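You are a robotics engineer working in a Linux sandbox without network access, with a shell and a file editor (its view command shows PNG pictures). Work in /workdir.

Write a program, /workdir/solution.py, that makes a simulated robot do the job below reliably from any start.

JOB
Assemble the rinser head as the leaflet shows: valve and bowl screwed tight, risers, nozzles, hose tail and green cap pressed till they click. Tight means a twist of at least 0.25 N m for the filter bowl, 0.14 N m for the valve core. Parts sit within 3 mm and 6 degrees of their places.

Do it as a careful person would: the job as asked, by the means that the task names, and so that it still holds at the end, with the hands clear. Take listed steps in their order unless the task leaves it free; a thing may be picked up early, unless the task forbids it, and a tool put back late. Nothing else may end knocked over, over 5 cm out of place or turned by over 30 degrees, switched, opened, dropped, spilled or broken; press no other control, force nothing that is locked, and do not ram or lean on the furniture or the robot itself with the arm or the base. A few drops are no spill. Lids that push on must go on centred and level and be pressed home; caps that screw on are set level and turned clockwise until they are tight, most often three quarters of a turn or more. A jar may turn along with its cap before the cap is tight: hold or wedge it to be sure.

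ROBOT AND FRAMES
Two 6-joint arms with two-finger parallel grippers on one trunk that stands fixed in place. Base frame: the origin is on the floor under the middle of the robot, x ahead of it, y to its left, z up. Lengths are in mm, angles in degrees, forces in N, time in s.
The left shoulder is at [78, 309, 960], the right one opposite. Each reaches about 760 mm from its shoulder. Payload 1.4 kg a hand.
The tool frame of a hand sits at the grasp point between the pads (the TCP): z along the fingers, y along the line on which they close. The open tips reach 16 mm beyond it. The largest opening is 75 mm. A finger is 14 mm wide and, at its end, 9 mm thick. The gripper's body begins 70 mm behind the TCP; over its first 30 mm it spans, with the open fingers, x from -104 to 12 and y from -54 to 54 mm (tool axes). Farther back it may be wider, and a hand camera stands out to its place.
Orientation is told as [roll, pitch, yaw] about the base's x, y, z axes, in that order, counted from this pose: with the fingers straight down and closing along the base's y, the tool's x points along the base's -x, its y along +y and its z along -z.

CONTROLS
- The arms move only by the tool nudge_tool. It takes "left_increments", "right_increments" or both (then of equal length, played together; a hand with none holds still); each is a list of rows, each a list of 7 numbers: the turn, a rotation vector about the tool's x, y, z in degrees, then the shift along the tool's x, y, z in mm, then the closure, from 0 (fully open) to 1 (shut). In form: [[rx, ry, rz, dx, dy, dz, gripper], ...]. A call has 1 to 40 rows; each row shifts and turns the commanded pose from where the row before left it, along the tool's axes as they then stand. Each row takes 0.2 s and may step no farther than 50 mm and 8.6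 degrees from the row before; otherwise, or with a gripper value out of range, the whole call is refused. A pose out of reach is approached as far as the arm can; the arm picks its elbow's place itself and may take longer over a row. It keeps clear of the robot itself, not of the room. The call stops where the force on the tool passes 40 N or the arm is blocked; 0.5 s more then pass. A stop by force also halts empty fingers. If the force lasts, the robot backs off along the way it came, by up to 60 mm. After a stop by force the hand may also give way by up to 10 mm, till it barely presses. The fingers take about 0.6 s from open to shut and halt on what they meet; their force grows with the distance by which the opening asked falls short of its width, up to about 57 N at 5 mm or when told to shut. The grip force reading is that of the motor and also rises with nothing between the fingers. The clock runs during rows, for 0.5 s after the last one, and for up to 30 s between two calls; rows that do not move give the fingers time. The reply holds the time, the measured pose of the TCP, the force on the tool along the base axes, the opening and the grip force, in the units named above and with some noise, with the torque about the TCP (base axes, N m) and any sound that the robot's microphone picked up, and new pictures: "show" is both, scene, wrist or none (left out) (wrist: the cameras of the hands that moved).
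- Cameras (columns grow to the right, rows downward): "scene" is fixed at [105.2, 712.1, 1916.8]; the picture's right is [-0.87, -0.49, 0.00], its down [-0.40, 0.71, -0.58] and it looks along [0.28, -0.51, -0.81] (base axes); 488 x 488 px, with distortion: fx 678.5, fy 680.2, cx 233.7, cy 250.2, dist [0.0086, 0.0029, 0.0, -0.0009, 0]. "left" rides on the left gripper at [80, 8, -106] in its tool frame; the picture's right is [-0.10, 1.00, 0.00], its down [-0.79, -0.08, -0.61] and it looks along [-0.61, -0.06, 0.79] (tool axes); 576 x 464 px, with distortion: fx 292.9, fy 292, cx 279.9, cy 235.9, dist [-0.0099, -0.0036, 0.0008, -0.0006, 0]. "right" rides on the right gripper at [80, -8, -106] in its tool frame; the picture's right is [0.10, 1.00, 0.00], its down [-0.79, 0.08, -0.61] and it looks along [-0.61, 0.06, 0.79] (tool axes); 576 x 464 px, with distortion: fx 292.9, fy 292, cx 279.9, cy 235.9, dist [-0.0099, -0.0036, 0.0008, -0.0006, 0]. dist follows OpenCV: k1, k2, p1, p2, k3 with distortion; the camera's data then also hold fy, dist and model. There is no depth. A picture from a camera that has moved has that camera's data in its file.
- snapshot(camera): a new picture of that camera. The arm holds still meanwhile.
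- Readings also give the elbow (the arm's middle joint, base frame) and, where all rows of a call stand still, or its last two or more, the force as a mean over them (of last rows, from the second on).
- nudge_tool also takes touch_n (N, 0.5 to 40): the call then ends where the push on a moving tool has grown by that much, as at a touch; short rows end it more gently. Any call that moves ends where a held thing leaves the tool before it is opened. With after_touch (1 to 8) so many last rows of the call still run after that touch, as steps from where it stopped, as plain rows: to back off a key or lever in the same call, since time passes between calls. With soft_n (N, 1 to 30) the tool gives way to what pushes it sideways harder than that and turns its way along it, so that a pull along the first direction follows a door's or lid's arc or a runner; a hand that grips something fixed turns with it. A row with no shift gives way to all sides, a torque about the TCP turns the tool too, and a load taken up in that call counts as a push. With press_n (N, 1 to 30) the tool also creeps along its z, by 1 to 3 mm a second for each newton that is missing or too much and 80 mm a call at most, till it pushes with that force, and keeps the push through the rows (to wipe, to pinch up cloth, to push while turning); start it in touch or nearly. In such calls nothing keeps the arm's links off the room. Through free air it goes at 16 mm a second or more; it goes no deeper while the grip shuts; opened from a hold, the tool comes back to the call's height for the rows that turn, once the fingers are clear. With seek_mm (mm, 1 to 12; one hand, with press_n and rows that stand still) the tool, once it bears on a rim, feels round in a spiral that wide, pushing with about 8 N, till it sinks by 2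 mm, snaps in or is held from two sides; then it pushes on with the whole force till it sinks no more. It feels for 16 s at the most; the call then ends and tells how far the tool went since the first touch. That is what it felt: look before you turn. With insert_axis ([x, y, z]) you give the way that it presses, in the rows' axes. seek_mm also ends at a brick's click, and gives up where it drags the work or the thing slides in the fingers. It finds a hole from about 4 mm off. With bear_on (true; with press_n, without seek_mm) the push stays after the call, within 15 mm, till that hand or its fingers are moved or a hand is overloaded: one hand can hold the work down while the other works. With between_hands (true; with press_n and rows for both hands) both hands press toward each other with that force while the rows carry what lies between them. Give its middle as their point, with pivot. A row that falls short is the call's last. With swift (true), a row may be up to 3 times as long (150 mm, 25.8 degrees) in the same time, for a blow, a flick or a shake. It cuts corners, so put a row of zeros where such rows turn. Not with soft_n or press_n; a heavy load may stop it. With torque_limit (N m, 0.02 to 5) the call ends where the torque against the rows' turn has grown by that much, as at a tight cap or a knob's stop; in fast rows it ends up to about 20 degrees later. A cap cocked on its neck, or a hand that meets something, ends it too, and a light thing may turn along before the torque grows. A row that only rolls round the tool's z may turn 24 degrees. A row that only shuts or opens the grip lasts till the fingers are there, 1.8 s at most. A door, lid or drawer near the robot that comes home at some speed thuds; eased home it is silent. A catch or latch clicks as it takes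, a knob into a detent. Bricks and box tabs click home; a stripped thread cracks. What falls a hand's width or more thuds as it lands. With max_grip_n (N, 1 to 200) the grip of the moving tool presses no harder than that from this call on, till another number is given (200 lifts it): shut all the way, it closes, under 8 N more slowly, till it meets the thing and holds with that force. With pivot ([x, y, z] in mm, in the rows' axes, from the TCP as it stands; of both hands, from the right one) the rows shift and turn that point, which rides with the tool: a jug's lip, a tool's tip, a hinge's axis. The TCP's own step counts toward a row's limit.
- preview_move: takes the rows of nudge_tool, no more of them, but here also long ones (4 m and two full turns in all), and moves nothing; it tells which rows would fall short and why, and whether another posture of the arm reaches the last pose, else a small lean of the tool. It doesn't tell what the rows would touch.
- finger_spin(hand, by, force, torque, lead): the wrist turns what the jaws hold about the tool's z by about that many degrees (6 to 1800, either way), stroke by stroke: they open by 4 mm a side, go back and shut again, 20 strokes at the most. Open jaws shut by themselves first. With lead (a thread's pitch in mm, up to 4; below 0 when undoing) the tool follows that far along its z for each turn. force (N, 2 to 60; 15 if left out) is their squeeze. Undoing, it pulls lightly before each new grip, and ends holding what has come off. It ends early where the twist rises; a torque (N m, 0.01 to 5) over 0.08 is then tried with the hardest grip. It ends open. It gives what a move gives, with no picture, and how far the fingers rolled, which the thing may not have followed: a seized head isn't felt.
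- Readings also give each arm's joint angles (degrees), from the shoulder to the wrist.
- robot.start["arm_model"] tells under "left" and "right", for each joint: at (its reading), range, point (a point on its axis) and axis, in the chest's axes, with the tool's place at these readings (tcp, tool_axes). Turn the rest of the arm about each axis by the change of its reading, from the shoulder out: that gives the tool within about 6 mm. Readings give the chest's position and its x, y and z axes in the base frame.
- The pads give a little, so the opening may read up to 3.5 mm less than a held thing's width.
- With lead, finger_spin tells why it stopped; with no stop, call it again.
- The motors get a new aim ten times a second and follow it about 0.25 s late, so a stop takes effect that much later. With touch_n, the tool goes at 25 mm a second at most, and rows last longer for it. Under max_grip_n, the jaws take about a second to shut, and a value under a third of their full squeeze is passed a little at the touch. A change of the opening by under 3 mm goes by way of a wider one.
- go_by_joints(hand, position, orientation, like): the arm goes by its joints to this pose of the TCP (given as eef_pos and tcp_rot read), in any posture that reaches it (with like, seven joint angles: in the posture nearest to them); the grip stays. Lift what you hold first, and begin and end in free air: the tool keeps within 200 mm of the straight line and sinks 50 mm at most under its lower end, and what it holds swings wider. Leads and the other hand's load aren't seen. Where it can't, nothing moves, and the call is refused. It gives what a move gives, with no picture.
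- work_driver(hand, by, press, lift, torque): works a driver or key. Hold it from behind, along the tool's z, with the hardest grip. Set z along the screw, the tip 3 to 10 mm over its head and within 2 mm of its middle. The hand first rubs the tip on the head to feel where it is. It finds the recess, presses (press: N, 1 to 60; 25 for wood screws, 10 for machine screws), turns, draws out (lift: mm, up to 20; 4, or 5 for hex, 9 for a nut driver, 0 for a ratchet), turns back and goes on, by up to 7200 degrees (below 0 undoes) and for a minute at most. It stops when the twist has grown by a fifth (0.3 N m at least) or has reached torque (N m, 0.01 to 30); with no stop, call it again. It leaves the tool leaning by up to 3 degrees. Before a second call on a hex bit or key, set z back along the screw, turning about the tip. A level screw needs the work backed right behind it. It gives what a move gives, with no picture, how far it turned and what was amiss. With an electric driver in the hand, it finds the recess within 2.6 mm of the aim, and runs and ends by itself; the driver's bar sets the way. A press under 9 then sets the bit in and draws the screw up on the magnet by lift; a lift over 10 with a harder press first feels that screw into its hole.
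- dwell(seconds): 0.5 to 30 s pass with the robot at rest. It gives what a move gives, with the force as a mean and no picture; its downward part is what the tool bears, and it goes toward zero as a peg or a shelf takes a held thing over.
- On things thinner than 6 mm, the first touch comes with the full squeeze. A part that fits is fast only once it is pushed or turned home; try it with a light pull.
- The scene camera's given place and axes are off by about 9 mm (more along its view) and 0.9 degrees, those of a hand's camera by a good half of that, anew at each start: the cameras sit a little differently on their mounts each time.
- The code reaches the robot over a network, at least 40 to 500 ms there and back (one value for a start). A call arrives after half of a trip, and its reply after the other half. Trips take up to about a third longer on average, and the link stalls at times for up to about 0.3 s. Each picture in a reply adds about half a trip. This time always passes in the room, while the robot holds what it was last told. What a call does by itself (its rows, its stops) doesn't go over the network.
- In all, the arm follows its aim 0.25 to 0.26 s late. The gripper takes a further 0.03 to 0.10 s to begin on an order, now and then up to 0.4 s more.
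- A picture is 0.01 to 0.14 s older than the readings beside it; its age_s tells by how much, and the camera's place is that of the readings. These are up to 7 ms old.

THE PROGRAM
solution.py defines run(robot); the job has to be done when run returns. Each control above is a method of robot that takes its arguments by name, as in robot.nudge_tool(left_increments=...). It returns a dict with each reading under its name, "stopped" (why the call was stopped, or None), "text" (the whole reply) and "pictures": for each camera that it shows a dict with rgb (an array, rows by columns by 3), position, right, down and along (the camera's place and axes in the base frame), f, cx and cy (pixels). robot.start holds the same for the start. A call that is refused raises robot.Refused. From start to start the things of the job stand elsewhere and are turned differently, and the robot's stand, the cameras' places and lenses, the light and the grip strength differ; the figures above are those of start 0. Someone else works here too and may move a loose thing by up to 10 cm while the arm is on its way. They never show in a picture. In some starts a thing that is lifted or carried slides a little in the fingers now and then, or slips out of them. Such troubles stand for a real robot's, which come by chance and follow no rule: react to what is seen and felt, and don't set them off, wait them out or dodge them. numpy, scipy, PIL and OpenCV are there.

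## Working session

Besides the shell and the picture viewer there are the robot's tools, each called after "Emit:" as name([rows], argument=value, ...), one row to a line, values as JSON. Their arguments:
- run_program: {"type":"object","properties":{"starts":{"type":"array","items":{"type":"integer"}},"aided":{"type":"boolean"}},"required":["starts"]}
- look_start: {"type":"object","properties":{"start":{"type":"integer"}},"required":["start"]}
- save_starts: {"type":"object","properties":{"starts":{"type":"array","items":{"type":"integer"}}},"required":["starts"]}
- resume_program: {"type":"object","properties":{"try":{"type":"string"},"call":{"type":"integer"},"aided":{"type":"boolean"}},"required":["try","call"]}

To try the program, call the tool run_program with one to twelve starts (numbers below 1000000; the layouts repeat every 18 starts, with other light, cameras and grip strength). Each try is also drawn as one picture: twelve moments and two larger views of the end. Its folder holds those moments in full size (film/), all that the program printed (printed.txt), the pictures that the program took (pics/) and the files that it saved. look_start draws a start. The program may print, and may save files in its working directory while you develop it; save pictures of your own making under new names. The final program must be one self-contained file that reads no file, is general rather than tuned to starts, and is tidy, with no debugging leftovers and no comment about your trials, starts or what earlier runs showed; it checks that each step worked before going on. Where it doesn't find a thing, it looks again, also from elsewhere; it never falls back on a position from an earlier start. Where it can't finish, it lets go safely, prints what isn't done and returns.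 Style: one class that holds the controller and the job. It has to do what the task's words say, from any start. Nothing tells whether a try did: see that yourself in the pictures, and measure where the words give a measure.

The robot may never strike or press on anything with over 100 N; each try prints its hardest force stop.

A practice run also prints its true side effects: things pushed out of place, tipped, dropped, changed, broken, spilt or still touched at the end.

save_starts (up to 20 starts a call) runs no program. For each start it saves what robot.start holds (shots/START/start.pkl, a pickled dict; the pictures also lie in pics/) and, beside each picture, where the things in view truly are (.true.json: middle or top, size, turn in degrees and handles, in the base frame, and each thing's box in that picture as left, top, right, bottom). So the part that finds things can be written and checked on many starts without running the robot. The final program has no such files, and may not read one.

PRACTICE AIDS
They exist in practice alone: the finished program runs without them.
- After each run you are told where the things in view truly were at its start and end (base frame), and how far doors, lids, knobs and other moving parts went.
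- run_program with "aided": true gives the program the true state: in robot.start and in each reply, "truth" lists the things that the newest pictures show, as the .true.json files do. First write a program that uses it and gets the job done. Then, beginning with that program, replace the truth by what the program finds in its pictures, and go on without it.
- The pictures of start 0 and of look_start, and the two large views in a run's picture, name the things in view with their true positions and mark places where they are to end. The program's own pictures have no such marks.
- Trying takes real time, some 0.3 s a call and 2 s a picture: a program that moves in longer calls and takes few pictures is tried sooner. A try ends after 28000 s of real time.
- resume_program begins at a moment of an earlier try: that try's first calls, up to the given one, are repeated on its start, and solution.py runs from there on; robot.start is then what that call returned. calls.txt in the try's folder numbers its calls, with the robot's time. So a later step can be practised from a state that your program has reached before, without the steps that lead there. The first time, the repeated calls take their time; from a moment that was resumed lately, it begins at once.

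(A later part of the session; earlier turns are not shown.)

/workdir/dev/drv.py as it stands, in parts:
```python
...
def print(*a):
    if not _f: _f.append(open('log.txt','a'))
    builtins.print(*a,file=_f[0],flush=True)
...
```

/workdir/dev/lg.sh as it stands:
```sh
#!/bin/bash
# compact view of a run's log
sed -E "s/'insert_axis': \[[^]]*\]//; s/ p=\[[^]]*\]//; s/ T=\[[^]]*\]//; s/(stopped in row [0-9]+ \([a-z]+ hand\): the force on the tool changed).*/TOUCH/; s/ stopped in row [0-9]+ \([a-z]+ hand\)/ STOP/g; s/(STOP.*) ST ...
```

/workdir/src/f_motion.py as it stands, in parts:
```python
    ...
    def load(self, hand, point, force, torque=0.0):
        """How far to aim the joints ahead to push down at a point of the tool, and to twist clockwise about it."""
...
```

Emit:
run_program(starts=[13,16,4,8,3,6], aided=true)

```text
start 13: the program ran to its end; ended at 437 s after 143 calls; force stops 0; side effects: none; picture: runs/011_start13/film.png
truly, at the start (base frame, mm): rinser manifold middle [474.0, -157.0, 760.0], turned -11.0 degrees; bowl seal middle [490.0, 190.0, 759.0], turned -90.0 degrees; filter cartridge middle [643.0, -63.0, 770.0], turned 131.0 degrees; spray bar middle [560.0, 232.0, 762.0], turned -90.0 degrees; filter bowl middle [643.0, 200.0, 772.0], turned -130.0 degrees; hose tail middle [480.0, 396.0, 763.0], turned -7.0 degrees; valve core middle [613.0, 78.0, 760.0], turned 152.0 degrees; valve cap middle [430.0, -12.0, 750.0], turned -77.0 degrees; riser pipe middle [599.0, 1.0, 770.0], turned -22.0 degrees; riser pipe middle [495.0, -7.0, 770.0], turned 119.0 degrees; spray nozzle middle [535.0, 109.0, 762.0], turned 90.0 degrees; spray nozzle middle [473.0, 303.0, 762.0], turned -72.0 degrees; spray nozzle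 middle [554.0, 367.0, 753.0], turned -127.0 degrees; spray nozzle middle [610.0, 301.0, 753.0], turned -16.0 degrees; rinser parts board middle [490.0, 190.0, 753.0], turned -90.0 degrees
truly, at the end (base frame, mm): rinser manifold middle [474.0, -157.0, 760.0], turned -11.0 degrees; bowl seal middle [490.0, 190.0, 759.0], turned -90.0 degrees; filter cartridge middle [643.0, -63.0, 770.0], turned 131.0 degrees; spray bar middle [560.0, 232.0, 762.0], turned -90.0 degrees; filter bowl middle [643.0, 200.0, 772.0], turned -130.0 degrees; hose tail middle [480.0, 396.0, 763.0], turned -7.0 degrees; valve core middle [613.0, 78.0, 760.0], turned 152.0 degrees; valve cap middle [430.0, -12.0, 750.0], turned -77.0 degrees; riser pipe middle [599.0, 1.0, 770.0], turned -22.0 degrees; riser pipe middle [495.0, -7.0, 770.0], turned 119.0 degrees; spray nozzle middle [535.0, 109.0, 762.0], turned 90.0 degrees; spray nozzle middle [473.0, 303.0, 762.0], turned -72.0 degrees; spray nozzle middle [554.0, 367.0, 753.0], turned -127.0 degrees; spray nozzle middle [610.0, 301.0, 753.0], turned -16.0 degrees; rinser parts board middle [490.0, 190.0, 753.0], turned -90.0 degrees

start 16: the program ran to its end; ended at 422 s after 143 calls; force stops 0; side effects: none; picture: runs/011_start16/film.png
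truly, at the start (base frame, mm): rinser manifold middle [516.0, -320.0, 760.0], turned -94.0 degrees; bowl seal middle [513.0, 56.0, 759.0], turned -94.0 degrees; filter cartridge middle [524.0, -134.0, 770.0], turned 49.0 degrees; spray bar middle [585.0, 93.0, 762.0], turned -94.0 degrees; filter bowl middle [683.0, 124.0, 772.0], turned 87.0 degrees; hose tail middle [530.0, 183.0, 772.0], turned 115.0 degrees; valve core middle [621.0, -134.0, 760.0], turned -12.0 degrees; valve cap middle [671.0, 28.0, 750.0], turned -65.0 degrees; riser pipe middle [435.0, 281.0, 770.0], turned 134.0 degrees; riser pipe middle [504.0, 293.0, 770.0], turned 127.0 degrees; spray nozzle middle [572.0, -75.0, 762.0], turned 92.0 degrees; spray nozzle middle [481.0, -53.0, 762.0], turned 134.0 degrees; spray nozzle middle [491.0, 253.0, 753.0], turned 132.0 degrees; spray nozzle middle [645.0, -214.0, 753.0], turned -92.0 degrees; rinser parts board middle [513.0, 56.0, 753.0], turned -94.0 degrees
truly, at the end (base frame, mm): rinser manifold middle [516.0, -320.0, 760.0], turned -94.0 degrees; bowl seal middle [513.0, 56.0, 759.0], turned -94.0 degrees; filter cartridge middle [524.0, -134.0, 770.0], turned 49.0 degrees; spray bar middle [585.0, 93.0, 762.0], turned -94.0 degrees; filter bowl middle [683.0, 124.0, 772.0], turned 87.0 degrees; hose tail middle [530.0, 183.0, 772.0], turned 115.0 degrees; valve core middle [621.0, -134.0, 760.0], turned -12.0 degrees; valve cap middle [671.0, 28.0, 750.0], turned -65.0 degrees; riser pipe middle [435.0, 281.0, 770.0], turned 134.0 degrees; riser pipe middle [504.0, 293.0, 770.0], turned 127.0 degrees; spray nozzle middle [572.0, -75.0, 762.0], turned 92.0 degrees; spray nozzle middle [481.0, -53.0, 762.0], turned 134.0 degrees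; spray nozzle middle [491.0, 253.0, 753.0], turned 132.0 degrees; spray nozzle middle [645.0, -214.0, 753.0], turned -92.0 degrees; rinser parts board middle [513.0, 56.0, 753.0], turned -94.0 degrees; leaflet middle [845.0, -67.0, 873.0], turned -91.0 degrees

start 4: the program ran to its end; ended at 370 s after 151 calls; force stops 0; side effects: none; picture: runs/011_start4/film.png
truly, at the start (base frame, mm): rinser manifold middle [496.0, -275.0, 760.0], turned -92.0 degrees; bowl seal middle [490.0, 90.0, 759.0], turned -90.0 degrees; filter cartridge middle [469.0, -84.0, 770.0], turned -96.0 degrees; spray bar middle [560.0, 132.0, 762.0], turned -90.0 degrees; filter bowl middle [579.0, -20.0, 781.0], turned -145.0 degrees; hose tail middle [380.0, -210.0, 763.0], turned 102.0 degrees; valve core middle [609.0, -178.0, 760.0], turned 126.0 degrees; valve cap middle [507.0, -25.0, 759.0], turned 172.0 degrees; riser pipe middle [372.0, -41.0, 770.0], turned 176.0 degrees; riser pipe middle [471.0, 301.0, 770.0], turned 100.0 degrees; spray nozzle middle [522.0, 221.0, 762.0], turned 124.0 degrees; spray nozzle middle [605.0, 81.0, 753.0], turned 69.0 degrees; spray nozzle middle [444.0, -10.0, 762.0], turned -29.0 degrees; spray nozzle middle [473.0, 265.0, 753.0], turned -172.0 degrees; rinser parts board middle [490.0, 90.0, 753.0], turned -90.0 degrees
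truly, at the end (base frame, mm): rinser manifold middle [496.0, -275.0, 760.0], turned -92.0 degrees; bowl seal middle [490.0, 90.0, 759.0], turned -90.0 degrees; filter cartridge middle [458.0, -342.0, 794.0], turned -116.0 degrees; spray bar middle [560.0, 132.0, 762.0], turned -90.0 degrees; filter bowl middle [458.0, -342.0, 800.0], turned -99.0 degrees; hose tail middle [380.0, -210.0, 763.0], turned 102.0 degrees; valve core middle [609.0, -178.0, 760.0], turned 126.0 degrees; valve cap middle [507.0, -25.0, 759.0], turned 172.0 degrees; riser pipe middle [372.0, -41.0, 770.0], turned 176.0 degrees; riser pipe middle [471.0, 301.0, 770.0], turned 100.0 degrees; spray nozzle middle [522.0, 221.0, 762.0], turned 124.0 degrees; spray nozzle middle [605.0, 81.0, 753.0], turned 69.0 degrees; spray nozzle middle [444.0, -10.0, 762.0], turned -29.0 degrees; spray nozzle middle [473.0, 265.0, 753.0], turned -172.0 degrees

start 8: the program ran to its end; ended at 381 s after 152 calls; force stops 0; side effects: none; picture: runs/011_start8/film.png
truly, at the start (base frame, mm): rinser manifold middle [548.0, -301.0, 760.0], turned -173.0 degrees; bowl seal middle [490.0, 40.0, 759.0], turned -90.0 degrees; filter cartridge middle [371.0, 228.0, 770.0], turned 127.0 degrees; spray bar middle [522.0, 211.0, 753.0], turned 0.0 degrees; filter bowl middle [470.0, -58.0, 781.0], turned -82.0 degrees; hose tail middle [373.0, -242.0, 763.0], turned 150.0 degrees; valve core middle [633.0, -72.0, 760.0], turned 133.0 degrees; valve cap middle [377.0, -183.0, 750.0], turned -161.0 degrees; riser pipe middle [623.0, 152.0, 770.0], turned -29.0 degrees; riser pipe middle [633.0, -21.0, 770.0], turned -54.0 degrees; spray nozzle middle [523.0, -28.0, 762.0], turned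 74.0 degrees; spray nozzle middle [374.0, 6.0, 753.0], turned -51.0 degrees; spray nozzle middle [556.0, 143.0, 762.0], turned -122.0 degrees; spray nozzle middle [486.0, 146.0, 762.0], turned 154.0 degrees; rinser parts board middle [490.0, 40.0, 753.0], turned -90.0 degrees
truly, at the end (base frame, mm): rinser manifold middle [547.0, -301.0, 760.0], turned -173.0 degrees; bowl seal middle [490.0, 40.0, 759.0], turned -90.0 degrees; filter cartridge middle [475.0, -275.0, 794.0], turned 69.0 degrees; spray bar middle [522.0, 211.0, 753.0], turned 0.0 degrees; filter bowl middle [475.0, -275.0, 800.0], turned -103.0 degrees; hose tail middle [373.0, -242.0, 763.0], turned 150.0 degrees; valve core middle [633.0, -72.0, 760.0], turned 133.0 degrees; valve cap middle [377.0, -183.0, 750.0], turned -161.0 degrees; riser pipe middle [623.0, 152.0, 770.0], turned -29.0 degrees; riser pipe middle [633.0, -21.0, 770.0], turned -54.0 degrees; spray nozzle middle [523.0, -28.0, 762.0], turned 74.0 degrees; spray nozzle middle [374.0, 6.0, 753.0], turned -51.0 degrees; spray nozzle middle [556.0, 143.0, 762.0], turned -122.0 degrees; spray nozzle middle [486.0, 146.0, 762.0], turned 154.0 degrees; rinser parts board middle [490.0, 40.0, 753.0], turned -90.0 degrees

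start 3: the program ran to its end; ended at 397 s after 193 calls; force stops 0; side effects: rn knob on the floor; picture: runs/011_start3/film.png
truly, at the start (base frame, mm): rinser manifold middle [432.0, -364.0, 760.0], turned -101.0 degrees; bowl seal middle [490.0, 90.0, 759.0], turned -90.0 degrees; filter cartridge middle [587.0, -228.0, 770.0], turned -119.0 degrees; spray bar middle [664.0, 156.0, 753.0], turned 88.0 degrees; filter bowl middle [564.0, 49.0, 781.0], turned -113.0 degrees; hose tail middle [607.0, -83.0, 763.0], turned -56.0 degrees; valve core middle [399.0, -79.0, 760.0], turned -143.0 degrees; valve cap middle [439.0, -152.0, 750.0], turned -104.0 degrees; riser pipe middle [496.0, 288.0, 770.0], turned 14.0 degrees; riser pipe middle [626.0, -30.0, 770.0], turned 156.0 degrees; spray nozzle middle [415.0, 305.0, 753.0], turned -73.0 degrees; spray nozzle middle [475.0, -78.0, 753.0], turned -114.0 degrees; spray nozzle middle [407.0, 263.0, 753.0], turned 14.0 degrees; spray nozzle middle [533.0, 172.0, 762.0], turned -5.0 degrees; rinser parts board middle [490.0, 90.0, 753.0], turned -90.0 degrees
truly, at the end (base frame, mm): rinser manifold middle [432.0, -364.0, 760.0], turned -101.0 degrees; bowl seal middle [490.0, 90.0, 759.0], turned -90.0 degrees; filter cartridge middle [587.0, -228.0, 770.0], turned -119.0 degrees; spray bar middle [664.0, 156.0, 753.0], turned 88.0 degrees; filter bowl middle [564.0, 49.0, 781.0], turned -113.0 degrees; hose tail middle [415.0, -269.0, 776.0], turned -77.0 degrees; valve core middle [402.0, -335.0, 777.0], turned 101.0 degrees; riser pipe middle [496.0, 288.0, 770.0], turned 14.0 degrees; riser pipe middle [626.0, -30.0, 770.0], turned 156.0 degrees; spray nozzle middle [415.0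, 305.0, 753.0], turned -73.0 degrees; spray nozzle middle [475.0, -78.0, 753.0], turned -114.0 degrees; spray nozzle middle [407.0, 263.0, 753.0], turned 14.0 degrees; spray nozzle middle [533.0, 172.0, 762.0], turned -5.0 degrees; rinser parts board middle [490.0, 90.0, 753.0], turned -90.0 degrees

start 6: the program ran to its end; ended at 379 s after 180 calls; force stops 0; side effects: none; picture: runs/011_start6/film.png
truly, at the start (base frame, mm): rinser manifold middle [507.0, -227.0, 760.0], turned 91.0 degrees; bowl seal middle [490.0, 140.0, 759.0], turned -90.0 degrees; filter cartridge middle [628.0, 244.0, 770.0], turned 85.0 degrees; spray bar middle [571.0, 105.0, 762.0], turned 96.0 degrees; filter bowl middle [542.0, 340.0, 772.0], turned 110.0 degrees; hose tail middle [623.0, 130.0, 763.0], turned 72.0 degrees; valve core middle [395.0, -179.0, 760.0], turned 129.0 degrees; valve cap middle [494.0, 47.0, 759.0], turned -2.0 degrees; riser pipe middle [441.0, 4.0, 779.0], turned 117.0 degrees; riser pipe middle [652.0, 59.0, 770.0], turned 141.0 degrees; spray nozzle middle [394.0, -29.0, 753.0], turned -130.0 degrees; spray nozzle middle [480.0, 3.0, 762.0], turned -31.0 degrees; spray nozzle middle [612.0, -49.0, 753.0], turned -128.0 degrees; spray nozzle middle [495.0, 185.0, 758.0], turned -6.0 degrees; rinser parts board middle [490.0, 140.0, 753.0], turned -90.0 degrees
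truly, at the end (base frame, mm): rinser manifold middle [507.0, -227.0, 760.0], turned 91.0 degrees; bowl seal middle [490.0, 140.0, 759.0], turned -90.0 degrees; filter cartridge middle [628.0, 244.0, 770.0], turned 85.0 degrees; spray bar middle [571.0, 105.0, 762.0], turned 96.0 degrees; filter bowl middle [542.0, 340.0, 772.0], turned 110.0 degrees; hose tail middle [519.0, -332.0, 774.0], turned -64.0 degrees; valve core middle [542.0, -248.0, 779.0], turned -60.0 degrees; valve cap middle [542.0, -248.0, 800.0], turned -43.0 degrees; riser pipe middle [441.0, 4.0, 779.0], turned 117.0 degrees; riser pipe middle [652.0, 59.0, 770.0], turned 141.0 degrees; spray nozzle middle [394.0, -29.0, 753.0], turned -130.0 degrees; spray nozzle middle [480.0, 3.0, 762.0], turned -31.0 degrees; spray nozzle middle [612.0, -49.0, 753.0], turned -128.0 degrees; spray nozzle middle [495.0, 185.0, 758.0], turned -6.0 degrees; large printing plate middle [856.0, -475.0, 740.0], turned -90.0 degrees; plate cleaner bottle middle [970.0, -200.0, 858.0], turned -75.0 degrees
```

```bash
cd /workdir; python - <<'E'
import pickle,numpy as np
np.set_printoptions(precision=2,suppress=True,linewidth=200)
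R=[pickle.load(open(f'runs/011_start{s}/R.pkl','rb')) for s in (13,16)]
for k in R[0]:
    E=np.array(R[0][k]+R[1][k]); L=np.linalg.norm(E[...,:2],axis=-1); print(k,'lat rms',np.sqrt((L**2).mean(0)),'max',L.max(0),'z',np.sqrt((E[...,2]**2).mean(0)))
E
dev/lg.sh 011_start3 220 | grep -v "set_gap\|slide<\|  miss\|## look\|## lifted\|CHECK\| r1 \|glide<\|^\[.*screw<\|push<.*[0-9] $" | head -150
```

```text
ff lat rms [1.78 1.4  1.32 1.22] max [2.61 2.43 2.36 2.28] z [1.2  0.89 0.91 0.7 ]
d2 lat rms [2.52 1.79 1.32 1.03] max [3.72 2.81 1.83 1.66] z [4.98 1.61 1.05 1.36]
d2f lat rms [2.32 1.78 1.68 1.66] max [4.36 2.88 3.16 2.8 ] z [1.18 1.17 1.27 1.25]
d1f lat rms [2.73 1.51 1.6  1.38] max [4.51 2.36 2.58 2.58] z [2.2  0.92 0.75 0.74]
d2ff lat rms [3.01 2.33 1.61 1.37] max [5.55 3.11 2.65 2.04] z [1.51 1.6  0.92 1.19]

MOVE core right final True lean 0.0 0.0 to [ 402.22 -332.77  762.6 ] grasp [ 0.  0. 30.]
  look [-0.69  1.47  0.94] score 0.68
  in hand [-0.15 -0.09  0.81 -0.56 -2.64 -0.01] q 0.53 58
  in hand [ 0.16  0.3  -0.07  0.57  0.06  0.01] q 0.51 manifold [ 1.38 -1.04 -1.47 -0.08 -0.17 -0.01] q 0.80 485
  ## hover core mine [ 400.8 -331.4  814.1] tilt 0.4 true [402.0, -333.0, 815.0] 2 yaw 136.0 foot on deck [-24.7 -35.4  30.4]
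  foot [-22.8 -35.3  11.4] want [-22. -35.]
  foot [-21.7 -35.   -3.6]
  ## lowered core mine [ 401.  -334.   779.5] tilt 0.3 true [402.0, -335.0, 780.0] 0 yaw 136.0 foot on deck [-22.7 -35.   -4.6]
  push 4 [-21.9 -34.4  -3.7]
  foot [-21.9 -34.5  -3.7]
  ## pushed core mine [ 401.4 -334.   779.4] tilt 0.2 true [402.0, -335.0, 780.0] 0 yaw 136.0 foot on deck [-22.7 -35.   -4.6]
  foot [-21.8 -35.3  -3.8]
  stroke 0 0 -115
   turn -25 lag 0.2 twist 0.07 [-21.6 -34.1  -3.6]
   turn -50 lag 0.4 twist 0.03 [-21.3 -34.6  -4.5]
   turn -75 lag -0.1 twist 0.04 [-21.2 -34.4  -4.1]
   turn -100 lag 0.2 twist 0.06 [-21.2 -34.6  -4.3]
   turn -115 lag 0.6 twist 0.05 [-21.  -34.9  -4.5]
  foot [-21.6 -34.9  -4.6]
  ## stroke core mine [ 401.  -334.3  778.5] tilt 0.1 true [402.0, -335.0, 780.0] 0 yaw 22.0 foot on deck [-22.7 -35.   -4.6]
  stroke 1 100 0
   turn 75 lag -0.1 twist 0.01 [-21.8 -34.5  -5. ]
   turn 50 lag 0.1 twist 0.04 [-21.6 -34.5  -5. ]
   turn 25 lag 0.3 twist 0.03 [-21.4 -34.7  -5.3]
   turn 0 lag 0.0 twist 0.08 [-21.7 -34.8  -5.5]
  foot [-22.9 -35.   -5.5]
  ## stroke core mine [ 401.2 -333.   777.6] tilt 0.2 true [402.0, -335.0, 780.0] 0 yaw -78.0 foot on deck [-22.7 -35.   -4.6]
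  stroke 2 100 0
   turn 75 lag 0.4 twist 0.02 [-21.8 -34.9  -6.2]
   turn 50 lag -0.1 twist 0.02 [-21.8 -34.9  -6.4]
   turn 25 lag -0.0 twist 0.08 [-21.4 -34.6  -6.3]
   turn 0 lag 0.3 twist 0.01 [-21.7 -34.6  -6.7]
  foot [-22.7 -34.7  -6.5]
  ## stroke core mine [ 401.4 -333.   776.6] tilt 0.6 true [402.0, -335.0, 779.0] 0 yaw -178.0 foot on deck [-22.7 -35.   -5.6]
  stroke 3 100 0
   turn 75 lag 0.4 twist 0.06 [-22.7 -35.9  -7. ]
   turn 50 lag -0.2 twist 0.04 [-23.  -35.5  -7.3]
   turn 25 lag -0.1 twist 0.02 [-22.8 -34.7  -7.2]
   turn 0 lag 0.2 twist 0.02 [-23.7 -34.1  -7.4]
  foot [-24.7 -34.1  -7.3]
  ## stroke core mine [ 402.3 -331.2  775.8] tilt 0.6 true [402.0, -335.0, 779.0] 0 yaw 82.0 foot on deck [-22.7 -35.   -5.6]
  stroke 4 100 0
   turn 75 lag 0.4 twist 0.02 [-23.4 -36.2  -8.4]
   turn 50 lag -0.0 twist 0.03 [-23.8 -35.6  -8.7]
   turn 25 lag -0.5 twist 0.07 [-23.9 -34.5  -8.7]
   turn 0 lag 0.0 twist 0.02 [-24.9 -33.5  -9.1]
  foot [-24.4 -33.7  -8.8]
  ## stroke core mine [ 402.6 -331.6  774.3] tilt 0.7 true [402.0, -335.0, 779.0] 0 yaw -19.0 foot on deck [-22.7 -35.   -5.6]
  stroke 5 100 0
   turn 75 lag 0.4 twist 0.08 [-24.  -37.6 -10.7]
   turn 50 lag -0.2 twist 0.02 [-25.  -35.9 -10.6]
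   turn 25 lag 0.4 twist 0.02 [-25.1 -34.7 -10.6]
   turn 0 lag 0.5 twist 0.04 [-25.8 -33.1 -11.1]
  foot [-26.3 -33.  -10.9]
  ## stroke core mine [ 403.6 -329.8  772.2] tilt 0.8 true [402.0, -335.0, 778.0] 0 yaw -118.0 foot on deck [-22.7 -35.   -6.6]
  stroke 6 100 0
   turn 75 lag 0.4 twist 0.04 [-23.9 -36.8 -10.5]
   turn 50 lag -0.1 twist 0.02 [-24.4 -35.6 -10.5]
   turn 25 lag -0.1 twist 0.05 [-24.4 -34.2 -11. ]
   turn 0 lag 0.6 twist 0.04 [-25.7 -33.2 -11.2]
  foot [-25.6 -33.2 -11. ]
  ## stroke core mine [ 403.2 -330.5  772.1] tilt 0.9 true [402.0, -335.0, 778.0] 0 yaw 141.0 foot on deck [-22.7 -35.   -6.6]
  stroke 7 100 0
   turn 75 lag -0.2 twist -0.01 [-23.3 -35.9 -10.8]
   turn 50 lag 0.1 twist 0.09 [-23.5 -35.2 -11.4]
   turn 25 lag -0.2 twist 0.06 [-23.5 -34.5 -11.1]
   turn 0 lag -0.2 twist 0.00 [-24.3 -33.8 -11.6]
  foot [-24.2 -33.9 -11.4]
  ## stroke core mine [ 402.4 -331.6  771.7] tilt 1.0 true [402.0, -335.0, 778.0] 0 yaw 41.0 foot on deck [-22.7 -35.   -6.6]
  stroke 8 100 0
   turn 75 lag 0.0 twist 0.03 [-23.6 -36.6 -10.9]
   turn 50 lag -0.1 twist 0.04 [-24.2 -35.6 -11. ]
   turn 25 lag 0.1 twist 0.05 [-24.1 -34.2 -11.2]
   turn 0 lag -0.0 twist 0.00 [-25.  -33.4 -11.3]
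  foot [-25.  -33.4 -11.2]
  ## stroke core mine [ 402.9 -330.9  771.9] tilt 1.1 true [402.0, -335.0, 777.0] 0 yaw -59.0 foot on deck [-22.7 -35.   -7.6]
  stroke 9 100 0
   turn 75 lag 0.1 twist 0.04 [-24.1 -37.6 -11.7]
   turn 50 lag -0.3 twist 0.08 [-25.2 -36.5 -11.9]
   turn 25 lag 0.1 twist 0.09 [-24.8 -34.9 -12.3]
   turn 0 lag 0.4 twist 0.06 [-26.4 -33.  -12.3]
  foot [-26.9 -32.9 -12. ]
  ## stroke core mine [ 403.7 -329.2  771.1] tilt 1.0 true [402.0, -335.0, 777.0] 0 yaw -159.0 foot on deck [-22.7 -35.   -7.6]
  stroke 10 0 0
  foot [-27.6 -32.1  -8. ]
  ## stroke core mine [ 404.6 -328.8  775.1] tilt 1.2 true [402.0, -335.0, 777.0] 0 yaw -159.0 foot on deck [-22.7 -35.   -7.6]
  stroke 11 100 0
   turn 75 lag 0.1 twist 0.04 [-25.1 -38.4  -8.3]
   turn 50 lag 0.3 twist 0.03 [-26.3 -36.8  -8.5]
   turn 25 lag 0.1 twist 0.05 [-26.4 -34.4  -8.8]
   turn 0 lag -0.1 twist 0.03 [-27.9 -32.2  -8.9]
  foot [-28.1 -32.1  -8.7]
  ## stroke core mine [ 404.6 -328.4  774.4] tilt 1.1 true [402.0, -335.0, 777.0] 0 yaw 101.0 foot on deck [-22.7 -35.   -7.6]
  ## released core mine [ 404.6 -328.4  774.4] tilt 1.1 true [402.0, -335.0, 777.0] 0 yaw 101.0 foot on deck [-22.7 -35.   -7.6]
MOVE cap right final True lean 0.0 0.0 to [ 402.22 -332.77  787.  ] grasp [ 0.  0. 21.]
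  look [-2.09  4.03  1.07] score 1.59
  in hand [-1.17 -0.08  2.9   0.08 -1.78  0.01] q 0.63 69
  in hand [-0.89  0.17  1.28  0.02 -0.37 -0.03] q 0.70 manifold [ 1.44 -0.89 -1.47  0.02 -0.1   0.09] q 0.77 517
  ## hover cap mine [ 403.5 -333.   828.6] tilt 0.6 true [402.0, -334.0, 832.0] 2 yaw -134.0 foot on deck [-23.7 -35.2  56.9]
  foot [-21.7 -34.4  37.5] want [-22. -35.]
  foot [-21.2 -35.8  30. ]
  ## lowered cap mine [ 400.1 -334.6  803.6] tilt 0.2 true [398.0, -335.0, 807.0] 2 yaw -134.0 foot on deck [-22.  -38.9  31.9]
  push 5 [-21.6 -35.8  30.2]
  push 8 [-21.4 -35.6  29.9]
  push 11 [-22.1 -35.8  29.7]
  push 14 [-22.6 -35.6  29.5]
  push 17 [-22.6 -35.5  29.2]
  push 20 [-22.6 -35.7  28.9]
  push 24 [-22.2 -35.5  28.6]
  foot [-22.2 -35.4  28.6]
  ## pushed cap mine [ 400.6 -333.7  802.2] tilt 0.0 true [399.0, -335.0, 807.0] 2 yaw -134.0 foot on deck [-22.2 -37.9  31.9]
  foot [-21.9 -36.2  30.5]
  ## released cap mine [ 399.8 -333.8  804.1] tilt 0.2 true [261.0, -332.0, 13.0] 48 yaw 136.0 foot on deck [   1.2 -174.  -762.1]
MOVE tail right final True lean 30.0 30.0 to [ 415.42 -266.06  753.  ] grasp [-1.5  0.  37.6]
  look [-3.08  4.33  0.02] score 1.39
  in hand [-1.37 -0.04  0.98  0.26  0.18 -0.14] q 0.58 79
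  in hand [-0.    0.01  0.05  0.09 -0.16 -0.05] q 0.56 manifold [ 1.57 -1.49 -1.49 -0.29 -0.21 -0.14] q 0.69 388
  ## hover tail mine [ 413.5 -267.8  813.6] tilt 0.3 true [415.0, -269.0, 814.0] 0 yaw -77.0 foot on deck [-90.  -34.8  26.4]
  foot [-89.1 -35.8   4.5] want [-90. -35.]
  foot [-91.2 -35.5 -10.5]
  ## lowered tail mine [ 413.8 -266.   775.4] tilt 0.3 true [415.0, -269.0, 776.0] 0 yaw -77.0 foot on deck [-90.  -34.8 -11.6]
  push 5 [-91.3 -36.1 -10.7]
  push 8 [-91.5 -36.6 -11. ]
  push 11 [-91.5 -37.  -11.5]
  push 14 [-91.6 -38.1 -12.1]
  push 17 [-91.4 -39.4 -12.7]
  push 20 [-91.4 -39.8 -13. ]
  push 24 [-90.6 -43.  -14.8]
  foot [-90.6 -43.  -14.8]
  ## pushed tail mine [ 406.9 -265.2  771.2] tilt 1.6 true [415.0, -269.0, 776.0] 0 yaw -77.0 foot on deck [-90.  -34.8 -11.6]
  foot [-91.1 -35.9 -11.1]
  ## released tail mine [ 413.4 -266.   774.8] tilt 0.4 true [415.0, -269.0, 776.0] 0 yaw -77.0 foot on deck [-90.  -34.8 -11.6]
cpu 27 rss 247
```

```bash
cd /workdir; ls; wc -l src/* dev/*
```

```text
cache
dev
pics
runs
shots
solution.py
src
start0
v
    148 src/a_geometry.py
     28 src/a_palette.py
    179 src/b_shapes.py
    100 src/c_grasps.py
    298 src/c_vision.py
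    160 src/d_calib.py
    116 src/e_find.py
    145 src/f_motion.py
     97 src/g_plan.py
     26 src/h_job.py
      0 dev/__pycache__
     35 dev/boot.py
     18 dev/cal.py
     23 dev/collect_old.py
     66 dev/drv.py
     29 dev/em.py
    138 dev/exp.py
     78 dev/exp1.py
     84 dev/fingerfit.py
     26 dev/fnd.py
     63 dev/harness.py
     42 dev/kin.py
     51 dev/learn.py
      3 dev/lg.sh
   4101 dev/man005.pkl
     60 dev/mfit.py
     25 dev/plantest.py
     11 dev/plot.py
     28 dev/shapefit.py
     40 dev/tcal.py
     24 dev/vw.py
   6242 total
```

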